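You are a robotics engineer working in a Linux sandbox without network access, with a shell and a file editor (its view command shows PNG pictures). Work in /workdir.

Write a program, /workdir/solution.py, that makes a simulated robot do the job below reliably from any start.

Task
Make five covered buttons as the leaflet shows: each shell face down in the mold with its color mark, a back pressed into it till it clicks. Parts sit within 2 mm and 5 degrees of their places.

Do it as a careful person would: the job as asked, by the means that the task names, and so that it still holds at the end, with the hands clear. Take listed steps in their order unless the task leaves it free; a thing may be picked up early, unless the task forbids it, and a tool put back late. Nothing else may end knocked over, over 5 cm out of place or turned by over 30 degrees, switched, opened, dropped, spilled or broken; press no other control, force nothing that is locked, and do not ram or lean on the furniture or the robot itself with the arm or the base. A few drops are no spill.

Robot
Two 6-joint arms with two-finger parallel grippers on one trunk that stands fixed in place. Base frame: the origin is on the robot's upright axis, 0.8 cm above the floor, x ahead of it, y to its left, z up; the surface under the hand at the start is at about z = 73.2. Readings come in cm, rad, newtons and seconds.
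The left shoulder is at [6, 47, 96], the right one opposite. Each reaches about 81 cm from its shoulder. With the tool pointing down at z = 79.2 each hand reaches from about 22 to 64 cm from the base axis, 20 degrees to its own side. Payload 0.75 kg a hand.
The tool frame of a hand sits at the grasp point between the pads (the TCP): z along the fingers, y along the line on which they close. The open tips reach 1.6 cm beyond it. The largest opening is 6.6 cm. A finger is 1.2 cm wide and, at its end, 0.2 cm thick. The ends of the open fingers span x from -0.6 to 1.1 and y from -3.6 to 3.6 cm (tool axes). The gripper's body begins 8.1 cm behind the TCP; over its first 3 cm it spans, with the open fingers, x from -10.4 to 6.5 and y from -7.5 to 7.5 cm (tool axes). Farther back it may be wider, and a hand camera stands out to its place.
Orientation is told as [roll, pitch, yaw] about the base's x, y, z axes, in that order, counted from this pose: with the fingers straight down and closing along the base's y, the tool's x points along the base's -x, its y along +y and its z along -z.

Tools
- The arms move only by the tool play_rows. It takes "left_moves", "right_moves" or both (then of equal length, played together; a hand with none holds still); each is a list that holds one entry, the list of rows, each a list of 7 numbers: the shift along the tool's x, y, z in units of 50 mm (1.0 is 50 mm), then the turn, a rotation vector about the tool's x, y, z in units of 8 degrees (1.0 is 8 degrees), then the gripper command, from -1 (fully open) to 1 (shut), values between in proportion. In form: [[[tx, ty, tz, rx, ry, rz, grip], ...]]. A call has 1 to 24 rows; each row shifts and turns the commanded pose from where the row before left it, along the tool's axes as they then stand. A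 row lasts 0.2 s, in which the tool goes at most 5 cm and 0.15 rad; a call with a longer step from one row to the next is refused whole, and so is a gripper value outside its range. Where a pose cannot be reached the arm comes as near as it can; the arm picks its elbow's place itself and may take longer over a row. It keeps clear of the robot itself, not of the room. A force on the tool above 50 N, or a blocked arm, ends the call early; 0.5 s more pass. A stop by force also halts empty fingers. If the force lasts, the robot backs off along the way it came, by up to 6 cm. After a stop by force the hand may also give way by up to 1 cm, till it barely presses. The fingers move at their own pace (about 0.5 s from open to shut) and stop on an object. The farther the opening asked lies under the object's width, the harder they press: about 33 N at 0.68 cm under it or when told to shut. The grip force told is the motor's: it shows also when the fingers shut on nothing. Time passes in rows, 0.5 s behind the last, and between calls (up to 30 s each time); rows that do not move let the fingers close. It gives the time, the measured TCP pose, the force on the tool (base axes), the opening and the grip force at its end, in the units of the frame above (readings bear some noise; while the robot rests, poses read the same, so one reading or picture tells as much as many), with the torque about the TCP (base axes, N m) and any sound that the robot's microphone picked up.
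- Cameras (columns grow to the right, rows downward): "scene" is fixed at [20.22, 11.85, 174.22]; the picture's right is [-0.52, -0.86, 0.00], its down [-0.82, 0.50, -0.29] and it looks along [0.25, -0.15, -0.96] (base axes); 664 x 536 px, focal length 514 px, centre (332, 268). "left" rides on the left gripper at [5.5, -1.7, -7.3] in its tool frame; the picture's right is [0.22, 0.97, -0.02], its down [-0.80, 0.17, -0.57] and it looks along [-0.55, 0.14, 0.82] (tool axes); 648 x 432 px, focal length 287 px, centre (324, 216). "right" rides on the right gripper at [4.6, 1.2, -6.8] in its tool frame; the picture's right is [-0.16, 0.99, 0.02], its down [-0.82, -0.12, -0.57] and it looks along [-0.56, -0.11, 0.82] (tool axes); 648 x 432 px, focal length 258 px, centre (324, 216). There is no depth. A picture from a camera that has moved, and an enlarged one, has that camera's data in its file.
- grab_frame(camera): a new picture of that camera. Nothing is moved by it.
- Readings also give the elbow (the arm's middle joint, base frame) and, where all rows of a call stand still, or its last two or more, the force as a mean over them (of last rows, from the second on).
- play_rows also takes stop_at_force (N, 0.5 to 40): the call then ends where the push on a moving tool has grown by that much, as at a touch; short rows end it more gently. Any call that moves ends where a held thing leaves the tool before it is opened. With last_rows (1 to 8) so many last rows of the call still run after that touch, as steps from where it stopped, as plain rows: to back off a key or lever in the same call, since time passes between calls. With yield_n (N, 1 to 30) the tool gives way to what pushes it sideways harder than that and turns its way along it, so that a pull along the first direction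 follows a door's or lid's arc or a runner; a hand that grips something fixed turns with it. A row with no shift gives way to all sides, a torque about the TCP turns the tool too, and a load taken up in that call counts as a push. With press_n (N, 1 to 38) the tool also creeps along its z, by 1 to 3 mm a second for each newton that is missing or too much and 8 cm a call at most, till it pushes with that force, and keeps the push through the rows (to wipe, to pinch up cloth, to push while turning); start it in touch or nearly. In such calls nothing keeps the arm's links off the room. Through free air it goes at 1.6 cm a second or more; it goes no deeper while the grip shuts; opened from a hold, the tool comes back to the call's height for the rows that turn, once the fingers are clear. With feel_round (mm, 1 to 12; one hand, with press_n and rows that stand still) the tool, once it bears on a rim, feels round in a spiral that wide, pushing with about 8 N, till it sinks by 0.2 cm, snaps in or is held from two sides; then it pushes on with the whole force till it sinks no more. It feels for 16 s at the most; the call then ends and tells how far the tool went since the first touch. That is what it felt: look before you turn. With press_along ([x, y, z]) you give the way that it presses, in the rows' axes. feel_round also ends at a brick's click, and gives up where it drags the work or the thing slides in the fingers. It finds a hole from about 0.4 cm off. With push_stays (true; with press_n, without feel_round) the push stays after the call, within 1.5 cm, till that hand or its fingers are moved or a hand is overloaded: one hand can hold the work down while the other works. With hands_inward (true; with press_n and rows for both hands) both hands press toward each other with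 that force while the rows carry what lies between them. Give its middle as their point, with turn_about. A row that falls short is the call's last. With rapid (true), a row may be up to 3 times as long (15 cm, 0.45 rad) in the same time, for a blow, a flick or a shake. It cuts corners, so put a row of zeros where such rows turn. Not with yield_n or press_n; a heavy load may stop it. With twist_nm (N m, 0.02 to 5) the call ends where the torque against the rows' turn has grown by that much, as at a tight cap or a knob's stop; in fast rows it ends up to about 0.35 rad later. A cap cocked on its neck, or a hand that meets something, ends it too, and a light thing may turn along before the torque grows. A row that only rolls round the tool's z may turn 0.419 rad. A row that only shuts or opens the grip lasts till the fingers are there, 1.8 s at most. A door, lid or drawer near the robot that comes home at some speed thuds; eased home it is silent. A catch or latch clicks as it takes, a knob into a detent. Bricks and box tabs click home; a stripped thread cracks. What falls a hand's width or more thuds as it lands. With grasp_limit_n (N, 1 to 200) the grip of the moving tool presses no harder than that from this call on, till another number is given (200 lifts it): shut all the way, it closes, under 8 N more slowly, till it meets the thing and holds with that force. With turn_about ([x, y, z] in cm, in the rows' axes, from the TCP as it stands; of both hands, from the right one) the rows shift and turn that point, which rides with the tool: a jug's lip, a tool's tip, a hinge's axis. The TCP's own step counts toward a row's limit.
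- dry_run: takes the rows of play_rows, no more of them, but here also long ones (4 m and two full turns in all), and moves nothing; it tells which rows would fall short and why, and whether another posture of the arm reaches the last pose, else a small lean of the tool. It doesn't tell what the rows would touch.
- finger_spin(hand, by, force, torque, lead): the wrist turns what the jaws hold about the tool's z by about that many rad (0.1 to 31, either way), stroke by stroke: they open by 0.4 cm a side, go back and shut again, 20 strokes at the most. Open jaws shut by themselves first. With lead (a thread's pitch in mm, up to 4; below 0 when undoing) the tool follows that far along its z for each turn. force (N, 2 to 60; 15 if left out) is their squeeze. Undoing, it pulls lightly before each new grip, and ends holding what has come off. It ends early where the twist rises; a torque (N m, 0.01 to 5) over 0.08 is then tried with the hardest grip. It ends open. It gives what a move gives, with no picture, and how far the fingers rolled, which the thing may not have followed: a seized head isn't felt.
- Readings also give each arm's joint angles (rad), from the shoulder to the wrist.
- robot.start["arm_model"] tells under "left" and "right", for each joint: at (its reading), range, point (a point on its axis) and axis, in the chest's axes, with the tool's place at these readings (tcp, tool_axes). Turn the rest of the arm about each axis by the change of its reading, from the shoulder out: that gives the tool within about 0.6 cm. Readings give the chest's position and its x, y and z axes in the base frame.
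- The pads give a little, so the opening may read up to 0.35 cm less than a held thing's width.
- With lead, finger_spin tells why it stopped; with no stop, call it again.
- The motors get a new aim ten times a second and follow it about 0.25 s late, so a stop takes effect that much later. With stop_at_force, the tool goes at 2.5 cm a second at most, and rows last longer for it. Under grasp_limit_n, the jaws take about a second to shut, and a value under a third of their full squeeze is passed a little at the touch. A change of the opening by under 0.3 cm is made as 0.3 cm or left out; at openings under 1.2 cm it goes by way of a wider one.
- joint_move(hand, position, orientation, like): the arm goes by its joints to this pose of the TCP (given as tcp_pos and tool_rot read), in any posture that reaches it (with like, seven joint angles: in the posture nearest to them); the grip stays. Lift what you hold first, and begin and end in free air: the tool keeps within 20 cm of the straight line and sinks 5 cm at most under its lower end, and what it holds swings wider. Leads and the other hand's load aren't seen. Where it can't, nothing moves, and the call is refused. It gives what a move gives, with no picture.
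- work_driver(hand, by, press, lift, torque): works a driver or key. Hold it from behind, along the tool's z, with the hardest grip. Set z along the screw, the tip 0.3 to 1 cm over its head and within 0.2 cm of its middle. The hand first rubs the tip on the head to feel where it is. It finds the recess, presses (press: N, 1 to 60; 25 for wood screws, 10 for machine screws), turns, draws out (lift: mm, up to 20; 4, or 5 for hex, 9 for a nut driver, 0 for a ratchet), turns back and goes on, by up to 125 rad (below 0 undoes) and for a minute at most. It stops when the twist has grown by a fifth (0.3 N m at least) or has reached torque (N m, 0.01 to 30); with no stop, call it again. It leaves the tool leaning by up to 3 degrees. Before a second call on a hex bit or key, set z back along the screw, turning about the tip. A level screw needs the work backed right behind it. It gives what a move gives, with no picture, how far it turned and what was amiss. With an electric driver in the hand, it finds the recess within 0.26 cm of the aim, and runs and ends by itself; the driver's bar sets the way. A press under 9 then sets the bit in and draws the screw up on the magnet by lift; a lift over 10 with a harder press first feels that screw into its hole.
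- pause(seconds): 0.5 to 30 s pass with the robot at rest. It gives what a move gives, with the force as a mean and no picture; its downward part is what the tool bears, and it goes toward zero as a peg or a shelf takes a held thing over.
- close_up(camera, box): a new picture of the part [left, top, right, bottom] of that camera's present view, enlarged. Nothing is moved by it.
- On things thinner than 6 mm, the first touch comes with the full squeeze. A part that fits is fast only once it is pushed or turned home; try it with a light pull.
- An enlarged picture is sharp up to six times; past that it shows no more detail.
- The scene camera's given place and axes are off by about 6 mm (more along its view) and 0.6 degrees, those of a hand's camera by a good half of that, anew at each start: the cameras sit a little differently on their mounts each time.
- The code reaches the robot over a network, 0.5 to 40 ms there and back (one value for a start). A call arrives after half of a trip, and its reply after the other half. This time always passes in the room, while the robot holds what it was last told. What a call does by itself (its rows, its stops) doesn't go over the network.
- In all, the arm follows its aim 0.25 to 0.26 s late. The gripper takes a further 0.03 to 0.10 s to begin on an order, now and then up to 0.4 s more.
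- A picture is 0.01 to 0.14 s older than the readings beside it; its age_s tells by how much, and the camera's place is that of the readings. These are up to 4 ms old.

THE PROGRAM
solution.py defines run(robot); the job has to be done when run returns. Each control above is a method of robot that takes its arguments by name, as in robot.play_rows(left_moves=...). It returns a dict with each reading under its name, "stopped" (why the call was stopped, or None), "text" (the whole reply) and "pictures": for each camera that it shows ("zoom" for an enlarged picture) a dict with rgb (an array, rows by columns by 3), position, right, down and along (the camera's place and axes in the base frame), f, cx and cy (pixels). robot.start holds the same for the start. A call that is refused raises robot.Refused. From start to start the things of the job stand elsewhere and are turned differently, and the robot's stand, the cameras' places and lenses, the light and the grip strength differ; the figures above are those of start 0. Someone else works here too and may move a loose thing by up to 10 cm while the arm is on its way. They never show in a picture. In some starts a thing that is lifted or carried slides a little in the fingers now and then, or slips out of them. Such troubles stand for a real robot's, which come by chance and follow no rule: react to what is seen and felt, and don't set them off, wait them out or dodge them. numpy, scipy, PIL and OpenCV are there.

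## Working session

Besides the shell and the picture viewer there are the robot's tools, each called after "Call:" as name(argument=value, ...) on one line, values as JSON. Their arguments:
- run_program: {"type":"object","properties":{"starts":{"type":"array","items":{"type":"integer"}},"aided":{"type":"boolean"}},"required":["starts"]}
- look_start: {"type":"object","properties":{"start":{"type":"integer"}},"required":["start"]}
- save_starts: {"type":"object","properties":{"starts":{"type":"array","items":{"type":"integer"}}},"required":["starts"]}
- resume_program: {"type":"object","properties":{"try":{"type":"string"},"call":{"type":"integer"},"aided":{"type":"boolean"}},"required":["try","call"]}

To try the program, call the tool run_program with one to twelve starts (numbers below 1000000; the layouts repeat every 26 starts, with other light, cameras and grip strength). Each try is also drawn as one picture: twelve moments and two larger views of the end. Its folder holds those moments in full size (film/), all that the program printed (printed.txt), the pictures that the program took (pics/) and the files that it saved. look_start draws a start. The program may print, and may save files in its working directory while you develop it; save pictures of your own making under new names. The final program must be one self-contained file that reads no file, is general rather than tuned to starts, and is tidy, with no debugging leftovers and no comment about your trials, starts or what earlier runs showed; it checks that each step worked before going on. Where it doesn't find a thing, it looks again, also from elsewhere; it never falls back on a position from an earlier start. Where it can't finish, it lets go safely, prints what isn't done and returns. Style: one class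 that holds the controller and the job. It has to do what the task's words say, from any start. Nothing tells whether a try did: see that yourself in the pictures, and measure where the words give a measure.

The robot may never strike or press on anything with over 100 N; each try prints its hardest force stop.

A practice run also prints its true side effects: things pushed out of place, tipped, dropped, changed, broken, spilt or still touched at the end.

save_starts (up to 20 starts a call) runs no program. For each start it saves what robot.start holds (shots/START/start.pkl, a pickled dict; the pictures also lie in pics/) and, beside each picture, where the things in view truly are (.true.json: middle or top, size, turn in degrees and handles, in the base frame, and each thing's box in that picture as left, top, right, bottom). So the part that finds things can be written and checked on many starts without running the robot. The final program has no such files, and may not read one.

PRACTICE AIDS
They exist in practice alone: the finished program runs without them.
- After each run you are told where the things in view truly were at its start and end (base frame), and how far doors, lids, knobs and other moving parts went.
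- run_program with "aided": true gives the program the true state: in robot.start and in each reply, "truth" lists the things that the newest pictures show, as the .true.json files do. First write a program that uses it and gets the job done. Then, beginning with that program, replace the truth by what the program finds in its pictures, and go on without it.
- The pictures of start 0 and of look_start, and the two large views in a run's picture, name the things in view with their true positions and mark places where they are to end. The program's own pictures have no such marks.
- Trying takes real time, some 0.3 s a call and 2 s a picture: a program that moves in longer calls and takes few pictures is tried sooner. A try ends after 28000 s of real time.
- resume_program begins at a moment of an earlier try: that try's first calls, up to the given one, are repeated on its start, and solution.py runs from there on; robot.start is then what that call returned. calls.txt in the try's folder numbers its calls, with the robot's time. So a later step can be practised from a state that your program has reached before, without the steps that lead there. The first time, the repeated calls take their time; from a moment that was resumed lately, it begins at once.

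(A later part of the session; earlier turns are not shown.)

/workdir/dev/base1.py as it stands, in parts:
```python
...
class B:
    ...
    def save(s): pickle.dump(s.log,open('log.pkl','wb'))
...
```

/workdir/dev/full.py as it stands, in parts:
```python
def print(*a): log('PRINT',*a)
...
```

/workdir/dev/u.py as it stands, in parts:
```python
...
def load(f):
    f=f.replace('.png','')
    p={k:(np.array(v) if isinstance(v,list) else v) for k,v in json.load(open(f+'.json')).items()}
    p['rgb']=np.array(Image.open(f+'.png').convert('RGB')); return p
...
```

Call:
run_program(starts=[256,257,258,259,260,261,262,263,264,265,266,267])

```text
start 256: the program ran to its end; ended at 435 s after 448 calls; force stops 0; side effects: none; picture: runs/056_start256/film.png
truly, at the start (base frame, cm): mold block middle [44.0, 6.2, 74.8], turned -88.0 degrees; button shell middle [49.1, 34.6, 75.7], turned -88.0 degrees; button shell middle [41.6, 26.7, 75.7], turned -88.0 degrees; button shell middle [56.6, 30.2, 75.7], turned -88.0 degrees; button shell middle [41.4, 34.4, 75.7], turned -88.0 degrees; button shell middle [49.3, 26.9, 75.7], turned -88.0 degrees; small button back middle [44.1, -28.1, 75.0], turned 73.0 degrees; medium button back middle [53.8, -29.4, 75.0], turned -128.0 degrees; large button back middle [36.8, -15.3, 74.6], turned -169.0 degrees; medium button back middle [61.3, -24.8, 75.0], turned -148.0 degrees; small button back middle [39.8, -28.0, 75.0], turned -62.0 degrees; backs board middle [50.5, -20.6, 73.9], turned -87.0 degrees; shell board middle [48.8, 32.8, 74.3], turned -88.0 degrees
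truly, at the end (base frame, cm): mold block middle [44.0, 6.2, 74.8], turned -88.0 degrees; button shell middle [44.5, 17.1, 76.1], turned -109.0 degrees; button shell middle [44.6, 12.3, 76.1], turned -102.0 degrees; button shell middle [44.8, 6.2, 76.1], turned -108.0 degrees; button shell middle [45.0, 0.2, 76.1], turned 165.0 degrees; button shell middle [45.2, -4.7, 76.1], turned -160.0 degrees; small button back middle [44.5, 17.1, 77.0], turned 91.0 degrees; medium button back middle [45.0, 0.2, 77.0], turned -89.0 degrees; large button back middle [44.8, 6.2, 77.0], turned 90.0 degrees; medium button back middle [44.6, 12.3, 77.0], turned -89.0 degrees; small button back middle [45.2, -4.7, 77.0], turned -89.0 degrees; shell board middle [48.8, 32.8, 74.3], turned -88.0 degrees; backs board middle [50.5, -20.6, 73.9], turned -87.0 degrees; folded yellow t-shirt middle [46.5, 61.8, 76.5], turned -87.0 degrees; folded yellow t-shirt middle [47.5, 62.2, 74.4], turned -90.0 degrees
Trying again: a medium back is not where it was
All five buttons are made.

start 257: the program ran to its end; ended at 510 s after 481 calls; force stops 0; side effects: none; picture: runs/056_start257/film.png
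truly, at the start (base frame, cm): mold block middle [46.4, 3.1, 74.6], turned -90.0 degrees; button shell middle [52.2, 31.5, 75.4], turned -90.0 degrees; button shell middle [43.9, 23.0, 75.4], turned -90.0 degrees; button shell middle [60.2, 26.5, 75.4], turned -90.0 degrees; button shell middle [43.9, 31.5, 75.4], turned -90.0 degrees; button shell middle [52.3, 23.1, 75.4], turned -90.0 degrees; small button back middle [45.8, -29.9, 74.7], turned -57.0 degrees; medium button back middle [52.4, -17.6, 74.7], turned -65.0 degrees; large button back middle [60.9, -31.9, 74.7], turned 1.0 degrees; medium button back middle [42.2, -18.4, 74.7], turned -152.0 degrees; small button back middle [40.7, -33.4, 74.3], turned -146.0 degrees; backs board middle [52.0, -23.4, 73.5], turned -90.0 degrees
truly, at the end (base frame, cm): mold block middle [46.4, 3.1, 74.6], turned -90.0 degrees; button shell middle [47.2, 15.2, 76.0], turned -114.0 degrees; button shell middle [47.2, 9.7, 76.0], turned -97.0 degrees; button shell middle [47.3, 3.1, 76.0], turned -112.0 degrees; button shell middle [47.4, -3.6, 76.0], turned -11.0 degrees; button shell middle [47.3, -9.0, 76.0], turned -37.0 degrees; small button back middle [47.2, 15.2, 76.9], turned 89.0 degrees; medium button back middle [47.2, 9.7, 76.9], turned -91.0 degrees; large button back middle [47.3, 3.1, 76.9], turned 91.0 degrees; medium button back middle [47.4, -3.6, 76.9], turned -89.0 degrees; small button back middle [47.3, -9.0, 76.9], turned 90.0 degrees; shell board middle [51.9, 29.6, 73.9], turned -90.0 degrees; backs board middle [52.0, -23.4, 73.5], turned -90.0 degrees
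All five buttons are made.

start 258: the program ran to its end; ended at 442 s after 470 calls; force stops 0; side effects: none; picture: runs/056_start258/film.png
truly, at the start (base frame, cm): mold block middle [45.8, -7.6, 75.5], turned -84.0 degrees; button shell middle [48.7, 21.1, 76.2], turned -84.0 degrees; button shell middle [41.5, 12.4, 76.2], turned -84.0 degrees; button shell middle [56.9, 17.2, 76.2], turned -84.0 degrees; button shell middle [40.7, 20.3, 76.2], turned -84.0 degrees; button shell middle [49.5, 13.2, 76.2], turned -84.0 degrees; small button back middle [55.3, -40.7, 75.6], turned 28.0 degrees; medium button back middle [64.6, -37.2, 75.6], turned 133.0 degrees; large button back middle [42.4, -42.2, 75.6], turned 90.0 degrees; medium button back middle [40.4, -31.7, 75.5], turned 149.0 degrees; small button back middle [39.7, -25.0, 75.3], turned 59.0 degrees; shell board middle [48.5, 19.3, 74.8], turned -84.0 degrees; backs board middle [54.0, -33.4, 74.5], turned -84.0 degrees
truly, at the end (base frame, cm): mold block middle [45.8, -7.6, 75.5], turned -84.0 degrees; button shell middle [45.4, 4.2, 76.9], turned -89.0 degrees; button shell middle [45.9, -1.1, 76.9], turned -110.0 degrees; button shell middle [46.6, -7.6, 76.9], turned -50.0 degrees; button shell middle [47.3, -14.0, 76.9], turned -127.0 degrees; button shell middle [47.8, -19.3, 76.9], turned -149.0 degrees; small button back middle [47.8, -19.3, 77.8], turned 97.0 degrees; medium button back middle [47.3, -14.0, 77.8], turned -84.0 degrees; large button back middle [46.6, -7.6, 77.8], turned 96.0 degrees; medium button back middle [45.9, -1.1, 77.8], turned 97.0 degrees; small button back middle [45.4, 4.2, 77.8], turned 96.0 degrees; folded yellow t-shirt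 middle [44.0, 48.0, 77.1], turned -83.0 degrees; folded yellow t-shirt middle [45.0, 48.5, 75.0], turned -85.0 degrees; shell board middle [48.5, 19.3, 74.8], turned -84.0 degrees; backs board middle [54.0, -33.4, 74.5], turned -84.0 degrees
All five buttons are made.

start 259: the program ran to its end; ended at 437 s after 442 calls; force stops 0; side effects: none; picture: runs/056_start259/film.png
truly, at the start (base frame, cm): mold block middle [45.9, 1.8, 76.1], turned -80.0 degrees; button shell middle [46.7, 30.7, 76.9], turned -80.0 degrees; button shell middle [40.4, 21.2, 76.9], turned -80.0 degrees; button shell middle [54.9, 27.1, 76.9], turned -80.0 degrees; button shell middle [39.0, 29.3, 76.9], turned -80.0 degrees; button shell middle [48.1, 22.6, 76.9], turned -80.0 degrees; small button back middle [43.7, -34.8, 75.3], turned -127.0 degrees; medium button back middle [51.5, -32.8, 76.2], turned 3.0 degrees; large button back middle [65.9, -28.8, 76.2], turned -56.0 degrees; medium button back middle [49.6, -22.2, 76.2], turned -60.0 degrees; small button back middle [40.7, -16.0, 75.3], turned -125.0 degrees; shell board middle [46.6, 28.8, 75.5], turned -80.0 degrees; button leaflet middle [79.4, 7.7, 88.5], turned -80.0 degrees; backs board middle [58.6, -25.3, 75.1], turned -70.0 degrees
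truly, at the end (base frame, cm): mold block middle [45.8, 1.8, 76.1], turned -80.0 degrees; button shell middle [44.7, 12.4, 77.3], turned -99.0 degrees; button shell middle [45.5, 7.8, 77.3], turned -95.0 degrees; button shell middle [46.6, 1.9, 77.3], turned -117.0 degrees; button shell middle [47.7, -3.9, 77.3], turned -170.0 degrees; button shell middle [48.5, -8.6, 77.3], turned 166.0 degrees; small button back middle [48.5, -8.6, 78.1], turned -81.0 degrees; medium button back middle [47.7, -3.9, 78.1], turned 100.0 degrees; large button back middle [46.6, 1.9, 78.1], turned 100.0 degrees; medium button back middle [45.5, 7.8, 78.1], turned -81.0 degrees; small button back middle [44.7, 12.4, 78.1], turned -80.0 degrees; shell board middle [46.6, 28.8, 75.5], turned -80.0 degrees; folded yellow t-shirt middle [40.1, 57.1, 77.8], turned -79.0 degrees; folded yellow t-shirt middle [41.0, 57.7, 75.7], turned -81.0 degrees; backs board middle [58.6, -25.2, 75.1], turned -70.0 degrees
Trying again: a large back is not where it was
All five buttons are made.

start 260: the program ran to its end; ended at 513 s after 514 calls; force stops 0; side effects: none; picture: runs/056_start260/film.png
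truly, at the start (base frame, cm): mold block middle [45.6, 4.1, 74.6], turned -76.0 degrees; button shell middle [44.6, 33.1, 75.3], turned -76.0 degrees; button shell middle [38.3, 22.8, 75.3], turned -76.0 degrees; button shell middle [53.7, 30.1, 75.3], turned -76.0 degrees; button shell middle [36.3, 31.1, 75.3], turned -76.0 degrees; button shell middle [46.6, 24.8, 75.3], turned -76.0 degrees; small button back middle [65.1, -27.9, 74.8], turned -143.0 degrees; medium button back middle [62.0, -24.3, 74.8], turned -79.0 degrees; large button back middle [44.4, -16.2, 74.8], turned 115.0 degrees; medium button back middle [45.7, -28.7, 74.4], turned -116.0 degrees; small button back middle [54.5, -30.2, 74.8], turned -58.0 degrees; shell board middle [44.6, 31.1, 74.0], turned -76.0 degrees; backs board middle [57.3, -20.3, 73.7], turned -76.0 degrees
truly, at the end (base frame, cm): mold block middle [45.6, 4.1, 74.6], turned -76.0 degrees; button shell middle [43.6, 15.2, 75.9], turned -94.0 degrees; button shell middle [44.9, 10.2, 75.9], turned -76.0 degrees; button shell middle [46.3, 4.3, 75.9], turned -93.0 degrees; button shell middle [47.9, -1.8, 75.9], turned -11.0 degrees; button shell middle [49.1, -6.5, 75.9], turned 6.0 degrees; small button back middle [49.1, -6.5, 76.8], turned -76.0 degrees; medium button back middle [44.9, 10.2, 76.8], turned -76.0 degrees; large button back middle [46.3, 4.3, 76.8], turned -76.0 degrees; medium button back middle [47.9, -1.8, 76.8], turned 105.0 degrees; small button back middle [43.6, 15.2, 76.8], turned 104.0 degrees; shell board middle [44.6, 31.1, 74.0], turned -76.0 degrees; folded yellow t-shirt middle [36.3, 59.0, 76.3], turned -75.0 degrees; folded yellow t-shirt middle [37.1, 59.6, 74.2], turned -78.0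 degrees; backs board middle [57.2, -20.3, 73.7], turned -76.0 degrees
Trying again: the right arm did not get there: stopped in row 24 (right hand): the held thing left the tool; the commanded pose is now the measured one
Trying again: a large back slipped out of the fingers
All five buttons are made.

start 261: the program ran to its end; ended at 469 s after 496 calls; force stops 0; side effects: none; picture: runs/056_start261/film.png
truly, at the start (base frame, cm): mold block middle [48.9, -3.1, 75.6], turned -100.0 degrees; button shell middle [59.6, 23.8, 76.3], turned -100.0 degrees; button shell middle [49.4, 17.3, 76.3], turned -100.0 degrees; button shell middle [67.2, 17.5, 76.3], turned -100.0 degrees; button shell middle [50.8, 25.3, 76.3], turned -100.0 degrees; button shell middle [58.2, 15.7, 76.3], turned -100.0 degrees; small button back middle [37.3, -33.4, 75.7], turned 42.0 degrees; medium button back middle [40.7, -35.5, 75.7], turned 55.0 degrees; large button back middle [56.0, -38.1, 75.7], turned 73.0 degrees; medium button back middle [40.1, -21.4, 75.7], turned 86.0 degrees; small button back middle [39.5, -25.3, 75.7], turned 129.0 degrees; backs board middle [49.3, -30.1, 74.6], turned -99.0 degrees
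truly, at the end (base frame, cm): mold block middle [48.9, -3.1, 75.6], turned -100.0 degrees; button shell middle [51.6, 7.9, 76.9], turned -123.0 degrees; button shell middle [50.8, 2.9, 76.9], turned -99.0 degrees; button shell middle [49.7, -3.2, 76.9], turned -122.0 degrees; button shell middle [48.6, -9.5, 76.9], turned -158.0 degrees; button shell middle [47.8, -14.4, 76.9], turned -174.0 degrees; small button back middle [47.8, -14.4, 77.7], turned 80.0 degrees; medium button back middle [48.6, -9.5, 77.7], turned 81.0 degrees; large button back middle [49.7, -3.2, 77.7], turned 80.0 degrees; medium button back middle [50.8, 2.9, 77.7], turned -99.0 degrees; small button back middle [51.6, 7.9, 77.7], turned -99.0 degrees; backs board middle [49.3, -30.1, 74.6], turned -99.0 degrees; shell board middle [58.9, 22.0, 74.9], turned -100.0 degrees; folded yellow t-shirt middle [62.4, 50.9, 77.2], turned -99.0 degrees; folded yellow t-shirt middle [63.5, 51.1, 75.1], turned -101.0 degrees
Trying again: a large back is not where it was
All five buttons are made.

start 262: the program ran to its end; ended at 443 s after 466 calls; force stops 0; side effects: none; picture: runs/056_start262/film.png
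truly, at the start (base frame, cm): mold block middle [49.3, 1.7, 76.1], turned -97.0 degrees; button shell middle [58.4, 29.3, 76.6], turned -97.0 degrees; button shell middle [49.1, 21.7, 76.6], turned -97.0 degrees; button shell middle [65.7, 23.3, 76.6], turned -97.0 degrees; button shell middle [50.1, 30.2, 76.6], turned -97.0 degrees; button shell middle [57.4, 20.8, 76.6], turned -97.0 degrees; small button back middle [55.6, -35.3, 76.2], turned -76.0 degrees; medium button back middle [37.6, -28.0, 75.2], turned 164.0 degrees; large button back middle [61.4, -24.7, 76.2], turned -117.0 degrees; medium button back middle [43.4, -32.6, 76.2], turned -5.0 degrees; small button back middle [53.0, -27.8, 76.2], turned -132.0 degrees; backs board middle [53.0, -25.9, 75.0], turned -102.0 degrees
truly, at the end (base frame, cm): mold block middle [49.3, 1.7, 76.1], turned -97.0 degrees; button shell middle [51.5, 13.1, 77.4], turned -117.0 degrees; button shell middle [50.8, 8.1, 77.4], turned -94.0 degrees; button shell middle [50.2, 1.7, 77.4], turned -131.0 degrees; button shell middle [49.4, -4.8, 77.4], turned -41.0 degrees; button shell middle [48.7, -9.9, 77.4], turned -58.0 degrees; small button back middle [48.7, -9.9, 78.3], turned 83.0 degrees; medium button back middle [50.8, 8.1, 78.3], turned -97.0 degrees; large button back middle [50.2, 1.7, 78.3], turned -97.0 degrees; medium button back middle [49.4, -4.8, 78.3], turned 83.0 degrees; small button back middle [51.5, 13.1, 78.3], turned -97.0 degrees; backs board middle [53.0, -25.9, 75.0], turned -102.0 degrees; shell board middle [57.8, 27.4, 75.3], turned -97.0 degrees
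All five buttons are made.

start 263: the program ran to its end; ended at 463 s after 455 calls; force stops 0; side effects: none; picture: runs/056_start263/film.png
truly, at the start (base frame, cm): mold block middle [44.3, 3.9, 74.6], turned -82.0 degrees; button shell middle [46.4, 32.6, 75.3], turned -82.0 degrees; button shell middle [39.7, 24.2, 75.3], turned -82.0 degrees; button shell middle [54.3, 29.1, 75.3], turned -82.0 degrees; button shell middle [38.7, 31.6, 75.3], turned -82.0 degrees; button shell middle [47.4, 25.2, 75.3], turned -82.0 degrees; small button back middle [66.2, -17.0, 74.7], turned -67.0 degrees; medium button back middle [49.9, -30.1, 74.7], turned 116.0 degrees; large button back middle [62.2, -25.6, 74.7], turned -38.0 degrees; medium button back middle [41.9, -31.8, 74.5], turned 123.0 degrees; small button back middle [55.9, -28.7, 74.7], turned 131.0 degrees; backs board middle [53.9, -21.8, 73.6], turned -89.0 degrees; shell board middle [46.3, 30.9, 73.9], turned -82.0 degrees
truly, at the end (base frame, cm): mold block middle [44.3, 3.9, 74.6], turned -82.0 degrees; button shell middle [43.6, 15.2, 75.9], turned -101.0 degrees; button shell middle [44.3, 10.1, 75.9], turned -80.0 degrees; button shell middle [45.0, 3.9, 75.9], turned -117.0 degrees; button shell middle [45.9, -2.3, 75.9], turned -170.0 degrees; button shell middle [46.6, -7.2, 75.9], turned 158.0 degrees; small button back middle [43.6, 15.2, 76.7], turned -82.0 degrees; medium button back middle [44.3, 10.1, 76.7], turned -82.0 degrees; large button back middle [45.0, 3.9, 76.7], turned 97.0 degrees; medium button back middle [45.9, -2.3, 76.7], turned -84.0 degrees; small button back middle [46.6, -7.2, 76.7], turned -84.0 degrees; shell board middle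 [46.3, 30.9, 73.9], turned -82.0 degrees; folded yellow t-shirt middle [41.0, 59.5, 76.2], turned -81.0 degrees; folded yellow t-shirt middle [41.9, 60.0, 74.1], turned -84.0 degrees; backs board middle [53.9, -21.8, 73.6], turned -89.0 degrees
All five buttons are made.

start 264: the program ran to its end; ended at 505 s after 507 calls; force stops 0; side effects: none; picture: runs/056_start264/film.png
truly, at the start (base frame, cm): mold block middle [46.0, 7.0, 76.1], turned -77.0 degrees; button shell middle [45.2, 36.0, 76.9], turned -77.0 degrees; button shell middle [39.4, 25.8, 76.9], turned -77.0 degrees; button shell middle [53.9, 32.7, 76.9], turned -77.0 degrees; button shell middle [37.4, 34.2, 76.9], turned -77.0 degrees; button shell middle [47.2, 27.6, 76.9], turned -77.0 degrees; small button back middle [50.5, -23.0, 76.3], turned 75.0 degrees; medium button back middle [46.8, -15.7, 76.3], turned -76.0 degrees; large button back middle [63.9, -25.5, 76.3], turned -22.0 degrees; medium button back middle [45.2, -26.9, 75.3], turned -180.0 degrees; small button back middle [58.8, -22.3, 76.3], turned 149.0 degrees; backs board middle [60.0, -20.6, 75.1], turned -76.0 degrees; shell board middle [45.3, 34.1, 75.5], turned -77.0 degrees
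truly, at the end (base frame, cm): mold block middle [46.0, 7.0, 76.1], turned -77.0 degrees; button shell middle [44.1, 18.2, 77.4], turned -89.0 degrees; button shell middle [45.3, 13.3, 77.4], turned -93.0 degrees; button shell middle [46.8, 7.2, 77.4], turned -113.0 degrees; button shell middle [48.2, 1.1, 77.4], turned -42.0 degrees; button shell middle [49.4, -3.8, 77.4], turned -22.0 degrees; small button back middle [44.1, 18.2, 78.3], turned 103.0 degrees; medium button back middle [45.3, 13.3, 78.3], turned -77.0 degrees; large button back middle [46.8, 7.2, 78.3], turned 101.0 degrees; medium button back middle [48.2, 1.1, 78.3], turned 103.0 degrees; small button back middle [49.4, -3.8, 78.3], turned -77.0 degrees; shell board middle [45.3, 34.1, 75.5], turned -77.0 degrees; folded yellow t-shirt middle [37.2, 62.0, 77.8], turned -76.0 degrees; folded yellow t-shirt middle [38.1, 62.6, 75.6], turned -78.0 degrees; backs board middle [60.0, -20.6, 75.1], turned -76.0 degrees
Trying again: a medium back is not where it was
All five buttons are made.

start 265: the program ran to its end; ended at 462 s after 488 calls; force stops 0; side effects: none; picture: runs/056_start265/film.png
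truly, at the start (base frame, cm): mold block middle [45.0, 7.4, 75.2], turned -76.0 degrees; button shell middle [44.0, 36.3, 76.1], turned -76.0 degrees; button shell middle [37.9, 26.5, 76.1], turned -76.0 degrees; button shell middle [52.7, 33.5, 76.1], turned -76.0 degrees; button shell middle [36.0, 34.3, 76.1], turned -76.0 degrees; button shell middle [45.9, 28.5, 76.1], turned -76.0 degrees; small button back middle [64.2, -23.3, 75.5], turned 97.0 degrees; medium button back middle [57.1, -26.3, 75.5], turned -103.0 degrees; large button back middle [65.1, -13.4, 75.5], turned -83.0 degrees; medium button back middle [43.3, -19.0, 74.5], turned -63.0 degrees; small button back middle [44.5, -25.7, 74.5], turned -74.0 degrees; shell board middle [44.0, 34.4, 74.7], turned -76.0 degrees; backs board middle [58.9, -19.1, 74.4], turned -68.0 degrees
truly, at the end (base frame, cm): mold block middle [45.0, 7.4, 75.2], turned -76.0 degrees; button shell middle [43.2, 17.8, 76.5], turned -82.0 degrees; button shell middle [44.3, 13.2, 76.5], turned -89.0 degrees; button shell middle [45.7, 7.6, 76.5], turned -110.0 degrees; button shell middle [47.1, 1.9, 76.5], turned -48.0 degrees; button shell middle [48.1, -2.7, 76.5], turned -132.0 degrees; small button back middle [48.1, -2.7, 77.3], turned 103.0 degrees; medium button back middle [47.1, 1.9, 77.3], turned -78.0 degrees; large button back middle [45.7, 7.6, 77.3], turned -76.0 degrees; medium button back middle [44.3, 13.2, 77.3], turned -76.0 degrees; small button back middle [43.2, 17.8, 77.3], turned -75.0 degrees; shell board middle [44.0, 34.4, 74.7], turned -76.0 degrees; folded yellow t-shirt middle [35.7, 62.3, 77.0], turned -75.0 degrees; folded yellow t-shirt middle [36.5, 62.9, 74.9], turned -78.0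 degrees; backs board middle [58.9, -19.1, 74.4], turned -68.0 degrees
All five buttons are made.

start 266: the program ran to its end; ended at 426 s after 447 calls; force stops 0; side effects: none; picture: runs/056_start266/film.png
truly, at the start (base frame, cm): mold block middle [46.8, -2.1, 76.4], turned -88.0 degrees; button shell middle [51.4, 26.5, 76.9], turned -88.0 degrees; button shell middle [43.0, 17.8, 76.9], turned -88.0 degrees; button shell middle [60.1, 21.9, 76.9], turned -88.0 degrees; button shell middle [42.6, 26.1, 76.9], turned -88.0 degrees; button shell middle [51.8, 18.2, 76.9], turned -88.0 degrees; small button back middle [42.6, -32.6, 76.5], turned -17.0 degrees; medium button back middle [57.3, -35.8, 76.5], turned -78.0 degrees; large button back middle [61.4, -25.1, 76.5], turned -103.0 degrees; medium button back middle [52.7, -37.5, 76.5], turned -170.0 degrees; small button back middle [44.7, -40.2, 75.5], turned 169.0 degrees; backs board middle [53.4, -28.4, 75.3], turned -88.0 degrees; shell board middle [51.1, 24.6, 75.6], turned -88.0 degrees
truly, at the end (base frame, cm): mold block middle [46.8, -2.1, 76.4], turned -88.0 degrees; button shell middle [47.1, 9.7, 77.8], turned -107.0 degrees; button shell middle [47.3, 4.5, 77.8], turned -88.0 degrees; button shell middle [47.6, -2.1, 77.8], turned -124.0 degrees; button shell middle [47.8, -8.7, 77.8], turned 139.0 degrees; button shell middle [48.1, -14.1, 77.8], turned -136.0 degrees; small button back middle [47.1, 9.7, 78.7], turned 92.0 degrees; medium button back middle [47.3, 4.5, 78.7], turned -87.0 degrees; large button back middle [47.6, -2.1, 78.7], turned -87.0 degrees; medium button back middle [47.8, -8.7, 78.7], turned -88.0 degrees; small button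 back middle [48.1, -14.1, 78.7], turned -88.0 degrees; shell board middle [51.1, 24.6, 75.6], turned -88.0 degrees; backs board middle [53.4, -28.4, 75.3], turned -88.0 degrees; folded yellow t-shirt middle [48.3, 53.5, 78.0], turned -86.0 degrees; folded yellow t-shirt middle [49.3, 54.0, 75.8], turned -89.0 degrees
Trying again: a medium back is not where it was
All five buttons are made.

start 267: the program ran to its end; ended at 518 s after 521 calls; force stops 0; side effects: none; picture: runs/056_start267/film.png
truly, at the start (base frame, cm): mold block middle [54.1, 0.1, 74.6], turned -88.0 degrees; button shell middle [58.8, 28.7, 75.2], turned -88.0 degrees; button shell middle [50.7, 20.0, 75.2], turned -88.0 degrees; button shell middle [67.1, 24.0, 75.2], turned -88.0 degrees; button shell middle [50.4, 28.3, 75.2], turned -88.0 degrees; button shell middle [59.2, 20.4, 75.2], turned -88.0 degrees; small button back middle [55.9, -33.4, 74.8], turned -138.0 degrees; medium button back middle [74.9, -29.1, 73.8], turned -34.0 degrees; large button back middle [49.7, -36.0, 74.8], turned 167.0 degrees; medium button back middle [48.7, -27.3, 74.6], turned 101.0 degrees; small button back middle [46.7, -19.7, 73.8], turned -159.0 degrees; backs board middle [60.8, -26.2, 73.7], turned -88.0 degrees
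truly, at the end (base frame, cm): mold block middle [54.1, 0.1, 74.6], turned -88.0 degrees; button shell middle [54.5, 10.5, 75.8], turned -104.0 degrees; button shell middle [54.6, 5.9, 75.8], turned -107.0 degrees; button shell middle [54.9, 0.1, 75.8], turned -106.0 degrees; button shell middle [55.1, -5.6, 75.8], turned 175.0 degrees; button shell middle [55.4, -10.3, 75.8], turned -143.0 degrees; small button back middle [55.4, -10.3, 76.6], turned -87.0 degrees; medium button back middle [55.1, -5.6, 76.6], turned 92.0 degrees; large button back middle [54.9, 0.1, 76.6], turned -87.0 degrees; medium button back middle [54.6, 5.9, 76.6], turned 93.0 degrees; small button back middle [54.5, 10.5, 76.6], turned -88.0 degrees; shell board middle [58.5, 26.8, 73.9], turned -88.0 degrees; folded yellow t-shirt middle [55.7, 55.7, 76.3], turned -86.0 degrees; backs board middle [60.8, -26.1, 73.7], turned -88.0 degrees; folded yellow t-shirt middle [56.7, 56.2, 74.2], turned -89.0 degrees
All five buttons are made.
```

```bash
cd /workdir && for d in runs/056_*; do echo "== $d"; cat $d/printed.txt; done
```

```text
== runs/056_start256
Trying again: a medium back is not where it was
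All five buttons are made.
== runs/056_start257
All five buttons are made.
== runs/056_start258
All five buttons are made.
== runs/056_start259
Trying again: a large back is not where it was
All five buttons are made.
== runs/056_start260
Trying again: the right arm did not get there: stopped in row 24 (right hand): the held thing left the tool; the commanded pose is now the measured one
Trying again: a large back slipped out of the fingers
All five buttons are made.
== runs/056_start261
Trying again: a large back is not where it was
All five buttons are made.
== runs/056_start262
All five buttons are made.
== runs/056_start263
All five buttons are made.
== runs/056_start264
Trying again: a medium back is not where it was
All five buttons are made.
== runs/056_start265
All five buttons are made.
== runs/056_start266
Trying again: a medium back is not where it was
All five buttons are made.
== runs/056_start267
All five buttons are made.
```

```bash
cd /workdir && ls runs/056_start256/film && python3 - <<'E'
import glob,json,numpy as np
from PIL import Image,ImageDraw
B={256:(44,6.2,74.8),257:(46.4,3.1,74.6),258:(45.8,-7.6,75.5),259:(45.8,1.8,76.1),260:(45.6,4.1,74.6),261:(48.9,-3.1,75.6),262:(49.3,1.7,76.1),263:(44.3,3.9,74.6),264:(46,7,76.1),265:(45,7.4,75.2),266:(46.8,-2.1,76.4),267:(54.1,.1,74.6)}
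W=Image.new('RGB',(1500,800))
for i,(s,p) in enumerate(B.items()):
    d=f'runs/056_start{s}'; j=json.load(open(d+'/pics/000_scene.json')); v=np.array(p)+(0,0,1)-j['position']
    x,y=(j['f']*v@j[a]/(v@j['along'])+j[c] for a,c in(('right','cx'),('down','cy')))
    size=Image.open(d+'/pics/000_scene.png').size
    im=[m for m in map(Image.open,sorted(glob.glob(d+'/film/*'))) if abs(m.width/m.height-size[0]/size[1])<.02][-1].convert('RGB'); k=im.width/size[0]
    c=im.resize((250,400),Image.LANCZOS,box=(k*(x-47),k*(y-75),k*(x+47),k*(y+75))); ImageDraw.Draw(c).text((3,3),str(s),fill='yellow'); W.paste(c,(i%6*250,i//6*400))
W.save('/tmp/m.png')
E
```

```text
00_0s.png
01_27s.png
02_51s.png
03_73s.png
04_94s.png
05_127s.png
06_150s.png
07_187s.png
08_231s.png
09_286s.png
10_356s.png
11_435s.pngTraceback (most recent call last):
  File "<stdin>", line 9, in <module>
IndexError: list index out of range
```

View /tmp/m.png

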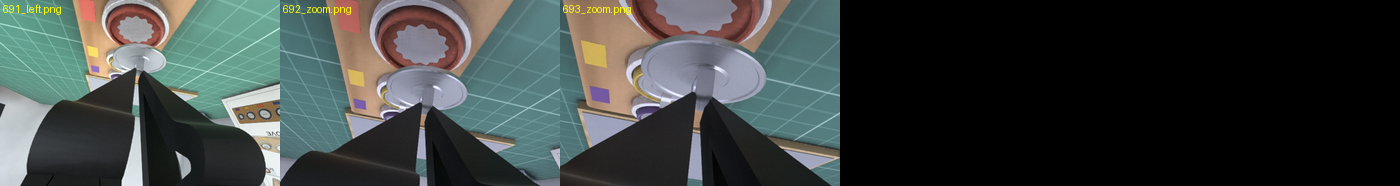

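```bash
cd /workdir && python3 - <<'E'
import glob,json,os,numpy as np,cv2
from PIL import Image,ImageDraw
B={256:(44,6.2,74.8),257:(46.4,3.1,74.6),258:(45.8,-7.6,75.5),259:(45.8,1.8,76.1),260:(45.6,4.1,74.6),261:(48.9,-3.1,75.6),262:(49.3,1.7,76.1),263:(44.3,3.9,74.6),264:(46,7,76.1),265:(45,7.4,75.2),266:(46.8,-2.1,76.4),267:(54.1,.1,74.6)}
W=Image.new('RGB',(1590,1040))
for i,(s,p) in enumerate(B.items()):
    d=f'runs/056_start{s}'
    fs=sorted([f for f in glob.glob(d+'/pics/*.png') if 'zoom' not in f],key=lambda f:int(os.path.basename(f).split('_')[0]))
    c=Image.open(fs[-1]).convert('RGB').resize((370,260),Image.LANCZOS); ImageDraw.Draw(c).text((3,245),str(s),fill='yellow'); W.paste(c,(i%3*530,i//3*260))
    j=json.load(open(d+'/pics/000_scene.json')); v=np.array(p)+(0,0,1)-j['position']
    x,y=(j['f']*v@j[a]/(v@j['along'])+j[c] for a,c in(('right','cx'),('down','cy')))
    im=Image.open(sorted(glob.glob(d+'/film/*'))[-1]).convert('RGB'); k=im.height/Image.open(d+'/pics/000_scene.png').height
    W.paste(im.resize((160,260),Image.LANCZOS,box=(k*(x-52),k*(y-85),k*(x+52),k*(y+85))),(i%3*530+370,i//3*260))
print(im.size); W.save('/tmp/ends.png')
E
```

```text
(640, 400)
```

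View /tmp/ends.png

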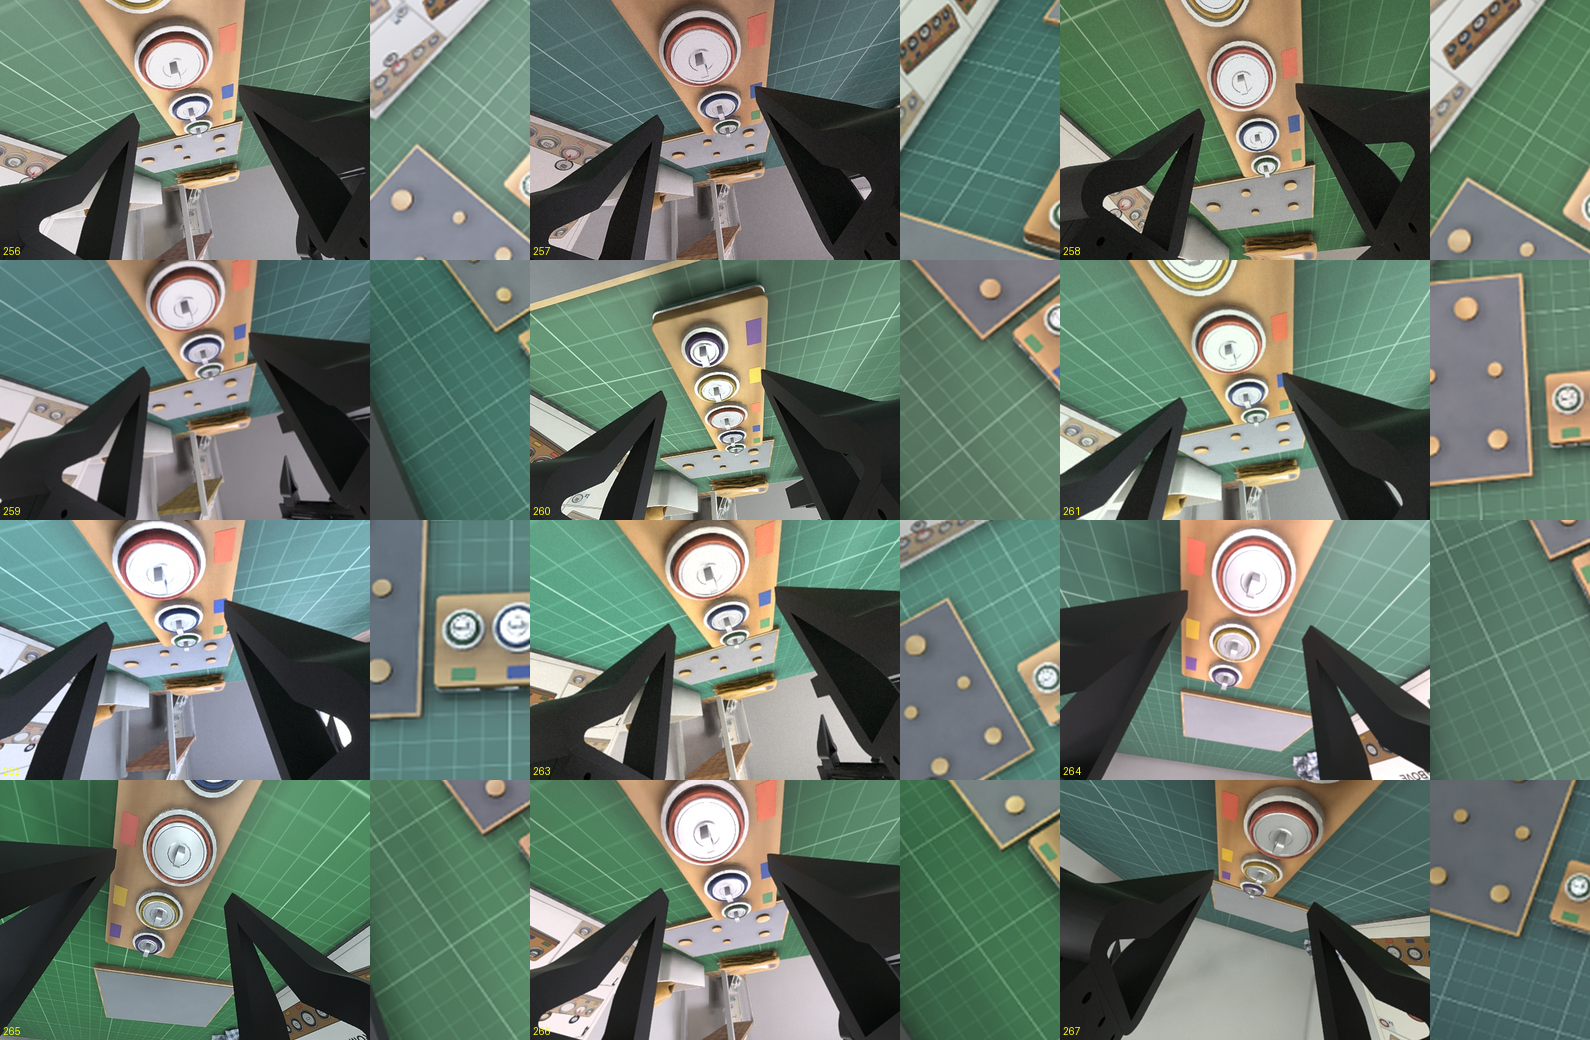

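Call:
run_program(starts=[268,269,270,271,272,273,274])

```text
start 268: the program ran to its end; ended at 476 s after 495 calls; force stops 0; side effects: none; picture: runs/057_start268/film.png
truly, at the start (base frame, cm): mold block middle [47.8, -7.4, 76.4], turned -104.0 degrees; button shell middle [60.3, 18.7, 77.1], turned -104.0 degrees; button shell middle [49.7, 12.8, 77.1], turned -104.0 degrees; button shell middle [67.4, 11.9, 77.1], turned -104.0 degrees; button shell middle [51.7, 20.9, 77.1], turned -104.0 degrees; button shell middle [58.3, 10.7, 77.1], turned -104.0 degrees; small button back middle [31.4, -39.1, 75.5], turned 30.0 degrees; medium button back middle [38.1, -32.8, 76.5], turned 159.0 degrees; large button back middle [56.7, -35.3, 76.5], turned -125.0 degrees; medium button back middle [37.8, -43.9, 75.5], turned -107.0 degrees; small button back middle [48.5, -42.3, 76.5], turned 160.0 degrees; backs board middle [48.3, -35.4, 75.4], turned -110.0 degrees; folded yellow t-shirt middle [65.0, 45.6, 78.0], turned -103.0 degrees; folded yellow t-shirt middle [66.1, 45.7, 75.9], turned -105.0 degrees
truly, at the end (base frame, cm): mold block middle [47.7, -7.5, 76.4], turned -104.0 degrees; button shell middle [51.2, 3.4, 77.7], turned -108.0 degrees; button shell middle [50.0, -1.6, 77.7], turned -91.0 degrees; button shell middle [48.5, -7.7, 77.7], turned -137.0 degrees; button shell middle [47.0, -13.9, 77.7], turned -156.0 degrees; button shell middle [45.7, -18.8, 77.7], turned 138.0 degrees; small button back middle [45.7, -18.8, 78.5], turned 74.0 degrees; medium button back middle [50.0, -1.6, 78.5], turned 76.0 degrees; large button back middle [48.5, -7.7, 78.5], turned -104.0 degrees; medium button back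 middle [47.0, -13.9, 78.5], turned -103.0 degrees; small button back middle [51.2, 3.4, 78.5], turned 78.0 degrees; backs board middle [48.3, -35.4, 75.4], turned -110.0 degrees; shell board middle [59.5, 17.0, 75.7], turned -104.0 degrees; folded yellow t-shirt middle [65.0, 45.6, 78.0], turned -103.0 degrees; folded yellow t-shirt middle [66.1, 45.7, 75.9], turned -105.0 degrees
Trying again: a small shell is not where it was
All five buttons are made.

start 269: the program ran to its end; ended at 523 s after 498 calls; force stops 0; side effects: none; picture: runs/057_start269/film.png
truly, at the start (base frame, cm): mold block middle [49.8, -8.4, 75.5], turned -96.0 degrees; button shell middle [58.1, 19.2, 76.1], turned -130.0 degrees; button shell middle [49.1, 12.6, 76.1], turned -96.0 degrees; button shell middle [66.9, 13.6, 76.1], turned -96.0 degrees; button shell middle [49.9, 20.0, 76.1], turned -96.0 degrees; button shell middle [58.0, 11.5, 76.1], turned -96.0 degrees; small button back middle [56.6, -43.1, 75.6], turned 44.0 degrees; medium button back middle [42.4, -43.2, 75.6], turned -79.0 degrees; large button back middle [47.3, -43.5, 75.6], turned -79.0 degrees; medium button back middle [45.3, -30.3, 75.6], turned -85.0 degrees; small button back middle [40.0, -28.6, 74.7], turned -163.0 degrees; backs board middle [52.1, -37.1, 74.6], turned -95.0 degrees; shell board middle [58.2, 17.4, 74.9], turned -96.0 degrees
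truly, at the end (base frame, cm): mold block middle [49.8, -8.4, 75.5], turned -96.0 degrees; button shell middle [51.7, 2.0, 76.7], turned -142.0 degrees; button shell middle [51.1, -2.7, 76.7], turned -137.0 degrees; button shell middle [50.5, -8.5, 76.7], turned -114.0 degrees; button shell middle [49.9, -14.2, 76.7], turned -155.0 degrees; button shell middle [49.3, -18.9, 76.7], turned -162.0 degrees; small button back middle [49.3, -18.9, 77.5], turned 84.0 degrees; medium button back middle [49.9, -14.2, 77.5], turned 83.0 degrees; large button back middle [50.5, -8.5, 77.5], turned 83.0 degrees; medium button back middle [51.1, -2.7, 77.5], turned -96.0 degrees; small button back middle [51.7, 2.0, 77.5], turned -96.0 degrees; backs board middle [52.1, -37.1, 74.6], turned -95.0 degrees; folded yellow t-shirt middle [60.0, 46.4, 77.2], turned -95.0 degrees; shell board middle [58.2, 17.3, 74.9], turned -96.0 degrees; folded yellow t-shirt middle [61.0, 46.7, 75.1], turned -98.0 degrees
Trying again: the right arm did not get there: stopped in row 24 (right hand): the held thing left the tool; the commanded pose is now the measured one
Trying again: a small back slipped out of the fingers
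All five buttons are made.

start 270: the program ran to its end; ended at 390 s after 405 calls; force stops 0; side effects: none; picture: runs/057_start270/film.png
truly, at the start (base frame, cm): mold block middle [44.8, -10.7, 75.7], turned -87.0 degrees; button shell middle [49.3, 17.9, 76.5], turned -87.0 degrees; button shell middle [41.1, 9.3, 76.5], turned -87.0 degrees; button shell middle [57.9, 13.4, 76.5], turned -87.0 degrees; button shell middle [40.6, 17.5, 76.5], turned -87.0 degrees; button shell middle [49.7, 9.7, 76.5], turned -87.0 degrees; small button back middle [50.3, -43.5, 75.9], turned -22.0 degrees; medium button back middle [43.3, -45.5, 75.9], turned -46.0 degrees; large button back middle [60.6, -34.1, 75.9], turned -101.0 degrees; medium button back middle [55.7, -46.0, 75.9], turned -136.0 degrees; small button back middle [37.5, -28.3, 74.9], turned 138.0 degrees; backs board middle [52.5, -37.5, 74.8], turned -86.0 degrees; shell board middle [49.0, 16.0, 75.1], turned -87.0 degrees; button leaflet middle [76.5, -8.7, 87.9], turned -88.0 degrees; napkin middle [80.0, -51.6, 76.5], its own corners [[72.3, -53.1, 74.3], [77.4, -43.2, 74.3], [78.4, -50.8, 82.2], [81.6, -63.8, 74.3]], 23% lying open; folded yellow t-shirt middle [46.1, 45.0, 77.4], turned -86.0 degrees
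truly, at the end (base frame, cm): mold block middle [44.8, -10.7, 75.7], turned -87.0 degrees; button shell middle [45.0, 0.7, 77.1], turned -120.0 degrees; button shell middle [45.3, -4.3, 77.1], turned -55.0 degrees; button shell middle [45.6, -10.7, 77.1], turned -77.0 degrees; button shell middle [45.9, -17.0, 77.1], turned -131.0 degrees; button shell middle [46.2, -22.1, 77.1], turned 166.0 degrees; small button back middle [46.2, -22.1, 77.9], turned 93.0 degrees; medium button back middle [45.3, -4.3, 77.9], turned 93.0 degrees; large button back middle [45.6, -10.7, 77.9], turned -88.0 degrees; medium button back middle [45.9, -17.0, 77.9], turned -87.0 degrees; small button back middle [45.0, 0.7, 77.9], turned -88.0 degrees; folded yellow t-shirt middle [46.1, 45.0, 77.4], turned -86.0 degrees; folded yellow t-shirt middle [47.0, 45.4, 75.3], turned -89.0 degrees; backs board middle [52.5, -37.5, 74.8], turned -86.0 degrees; shell board middle [49.0, 16.0, 75.1], turned -87.0 degrees
All five buttons are made.

start 271: the program ran to its end; ended at 466 s after 486 calls; force stops 0; side effects: none; picture: runs/057_start271/film.png
truly, at the start (base frame, cm): mold block middle [45.5, 0.9, 76.5], turned -85.0 degrees; button shell middle [49.1, 29.5, 77.3], turned 40.0 degrees; button shell middle [41.6, 21.1, 77.3], turned -85.0 degrees; button shell middle [57.3, 25.5, 77.3], turned -85.0 degrees; button shell middle [40.9, 28.8, 77.3], turned -85.0 degrees; button shell middle [49.7, 21.8, 77.3], turned -85.0 degrees; small button back middle [40.4, -33.6, 75.6], turned 76.0 degrees; medium button back middle [47.9, -33.1, 76.6], turned 145.0 degrees; large button back middle [55.2, -32.1, 76.6], turned 128.0 degrees; medium button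 back middle [41.7, -17.8, 76.6], turned -116.0 degrees; small button back middle [63.8, -29.1, 76.6], turned -110.0 degrees; backs board middle [53.2, -25.1, 75.4], turned -85.0 degrees; shell board middle [48.8, 27.7, 75.8], turned -85.0 degrees
truly, at the end (base frame, cm): mold block middle [45.5, 0.9, 76.5], turned -85.0 degrees; button shell middle [45.5, 12.6, 77.8], turned 18.0 degrees; button shell middle [45.8, 7.3, 77.8], turned -98.0 degrees; button shell middle [46.4, 1.0, 77.8], turned -135.0 degrees; button shell middle [46.9, -5.5, 77.8], turned 152.0 degrees; button shell middle [47.3, -10.7, 77.8], turned 175.0 degrees; small button back middle [47.3, -10.7, 78.7], turned 95.0 degrees; medium button back middle [46.9, -5.5, 78.7], turned -85.0 degrees; large button back middle [46.4, 1.0, 78.7], turned -85.0 degrees; medium button back middle [45.8, 7.3, 78.7], turned 94.0 degrees; small button back middle [45.5, 12.6, 78.7], turned -88.0 degrees; shell board middle [48.8, 27.7, 75.8], turned -85.0 degrees; folded yellow t-shirt middle [45.0, 56.5, 78.1], turned -84.0 degrees; backs board middle [53.2, -25.1, 75.4], turned -85.0 degrees; folded yellow t-shirt middle [45.9, 57.0, 75.9], turned -87.0 degrees
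All five buttons are made.

start 272: the program ran to its end; ended at 497 s after 515 calls; force stops 0; side effects: none; picture: runs/057_start272/film.png
truly, at the start (base frame, cm): mold block middle [49.1, 4.9, 75.1], turned -93.0 degrees; button shell middle [56.6, 32.8, 75.9], turned -93.0 degrees; button shell middle [47.9, 25.1, 75.9], turned -93.0 degrees; button shell middle [64.1, 27.5, 75.9], turned -93.0 degrees; button shell middle [48.4, 33.3, 75.9], turned -93.0 degrees; button shell middle [56.1, 24.7, 75.9], turned -93.0 degrees; small button back middle [46.9, -33.2, 75.4], turned -2.0 degrees; medium button back middle [42.2, -23.2, 75.4], turned 30.0 degrees; large button back middle [62.1, -24.0, 75.4], turned -115.0 degrees; medium button back middle [40.9, -27.7, 75.4], turned 87.0 degrees; small button back middle [53.7, -31.5, 75.4], turned 49.0 degrees; backs board middle [53.3, -25.5, 74.3], turned -100.0 degrees
truly, at the end (base frame, cm): mold block middle [49.0, 4.7, 75.1], turned -94.0 degrees; button shell middle [50.4, 15.1, 76.4], turned -122.0 degrees; button shell middle [50.1, 10.5, 76.4], turned -116.0 degrees; button shell middle [49.7, 4.6, 76.4], turned -125.0 degrees; button shell middle [49.3, -1.1, 76.4], turned 178.0 degrees; button shell middle [49.0, -5.8, 76.4], turned -166.0 degrees; small button back middle [49.0, -5.8, 77.1], turned 86.0 degrees; medium button back middle [50.1, 10.5, 77.1], turned 87.0 degrees; large button back middle [49.7, 4.6, 77.1], turned -94.0 degrees; medium button back middle [49.3, -1.1, 77.1], turned 86.0 degrees; small button back middle [50.4, 15.1, 77.1], turned 85.0 degrees; backs board middle [53.3, -25.5, 74.3], turned -100.0 degrees; shell board middle [56.1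, 31.0, 74.6], turned -93.0 degrees; folded yellow t-shirt middle [56.2, 60.1, 76.9], turned -92.0 degrees; folded yellow t-shirt middle [57.3, 60.4, 74.8], turned -95.0 degrees
All five buttons are made.

start 273: the program ran to its end; ended at 481 s after 502 calls; force stops 0; side effects: none; picture: runs/057_start273/film.png
truly, at the start (base frame, cm): mold block middle [48.3, 1.0, 75.3], turned -82.0 degrees; button shell middle [50.1, 29.9, 76.0], turned -82.0 degrees; button shell middle [43.2, 20.6, 76.0], turned -82.0 degrees; button shell middle [58.5, 26.1, 76.0], turned -82.0 degrees; button shell middle [42.1, 28.7, 76.0], turned -82.0 degrees; button shell middle [51.3, 21.7, 76.0], turned -82.0 degrees; small button back middle [49.1, -33.1, 75.5], turned 48.0 degrees; medium button back middle [59.0, -33.6, 75.5], turned 43.0 degrees; large button back middle [64.9, -20.5, 75.5], turned -97.0 degrees; medium button back middle [42.6, -19.4, 74.5], turned 117.0 degrees; small button back middle [71.4, -24.2, 74.5], turned -172.0 degrees; backs board middle [57.5, -24.5, 74.4], turned -82.0 degrees; shell board middle [50.0, 28.0, 74.7], turned -82.0 degrees
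truly, at the end (base frame, cm): mold block middle [48.3, 1.0, 75.3], turned -82.0 degrees; button shell middle [47.4, 12.3, 76.7], turned -127.0 degrees; button shell middle [48.2, 7.3, 76.7], turned -97.0 degrees; button shell middle [49.0, 1.1, 76.7], turned -99.0 degrees; button shell middle [50.0, -5.1, 76.7], turned 143.0 degrees; button shell middle [50.7, -10.2, 76.7], turned -121.0 degrees; small button back middle [50.7, -10.2, 77.5], turned 98.0 degrees; medium button back middle [50.0, -5.1, 77.5], turned 97.0 degrees; large button back middle [49.0, 1.1, 77.5], turned -84.0 degrees; medium button back middle [48.2, 7.3, 77.5], turned 98.0 degrees; small button back middle [47.4, 12.3, 77.5], turned -82.0 degrees; shell board middle [50.0, 28.0, 74.7], turned -82.0 degrees; folded yellow t-shirt middle [44.4, 56.5, 77.0], turned -81.0 degrees; folded yellow t-shirt middle [45.4, 57.1, 74.9], turned -83.0 degrees; backs board middle [57.5, -24.5, 74.4], turned -82.0 degrees
All five buttons are made.

start 274: the program ran to its end; ended at 408 s after 421 calls; force stops 0; side effects: none; picture: runs/057_start274/film.png
truly, at the start (base frame, cm): mold block middle [43.7, -3.7, 75.8], turned -83.0 degrees; button shell middle [47.8, 25.2, 76.5], turned -83.0 degrees; button shell middle [40.1, 16.7, 76.5], turned -83.0 degrees; button shell middle [56.6, 21.7, 76.5], turned -83.0 degrees; button shell middle [39.3, 24.2, 76.5], turned -83.0 degrees; button shell middle [48.7, 17.7, 76.5], turned -83.0 degrees; small button back middle [59.0, -37.4, 76.0], turned 131.0 degrees; medium button back middle [45.4, -35.1, 76.0], turned 116.0 degrees; large button back middle [61.5, -25.4, 76.0], turned -98.0 degrees; medium button back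 middle [42.6, -26.4, 76.0], turned 130.0 degrees; small button back middle [57.3, -33.2, 76.0], turned -105.0 degrees; backs board middle [53.8, -29.2, 74.9], turned -83.0 degrees; shell board middle [47.6, 23.5, 75.2], turned -83.0 degrees
truly, at the end (base frame, cm): mold block middle [43.7, -3.7, 75.8], turned -83.0 degrees; button shell middle [43.2, 6.9, 77.0], turned -109.0 degrees; button shell middle [43.7, 2.2, 77.0], turned -98.0 degrees; button shell middle [44.5, -3.5, 77.0], turned -110.0 degrees; button shell middle [45.2, -9.3, 77.0], turned 8.0 degrees; button shell middle [45.8, -14.0, 77.0], turned -157.0 degrees; small button back middle [45.8, -14.0, 77.8], turned -82.0 degrees; medium button back middle [45.2, -9.3, 77.8], turned -83.0 degrees; large button back middle [44.5, -3.5, 77.8], turned -83.0 degrees; medium button back middle [43.7, 2.2, 77.8], turned -84.0 degrees; small button back middle [43.2, 6.9, 77.8], turned -83.0 degrees; folded yellow t-shirt middle [42.8, 52.1, 77.6], turned -82.0 degrees; shell board middle [47.6, 23.5, 75.2], turned -83.0 degrees; folded yellow t-shirt middle [43.7, 52.7, 75.4], turned -85.0 degrees; backs board middle [53.8, -29.2, 74.9], turned -83.0 degrees
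All five buttons are made.
```

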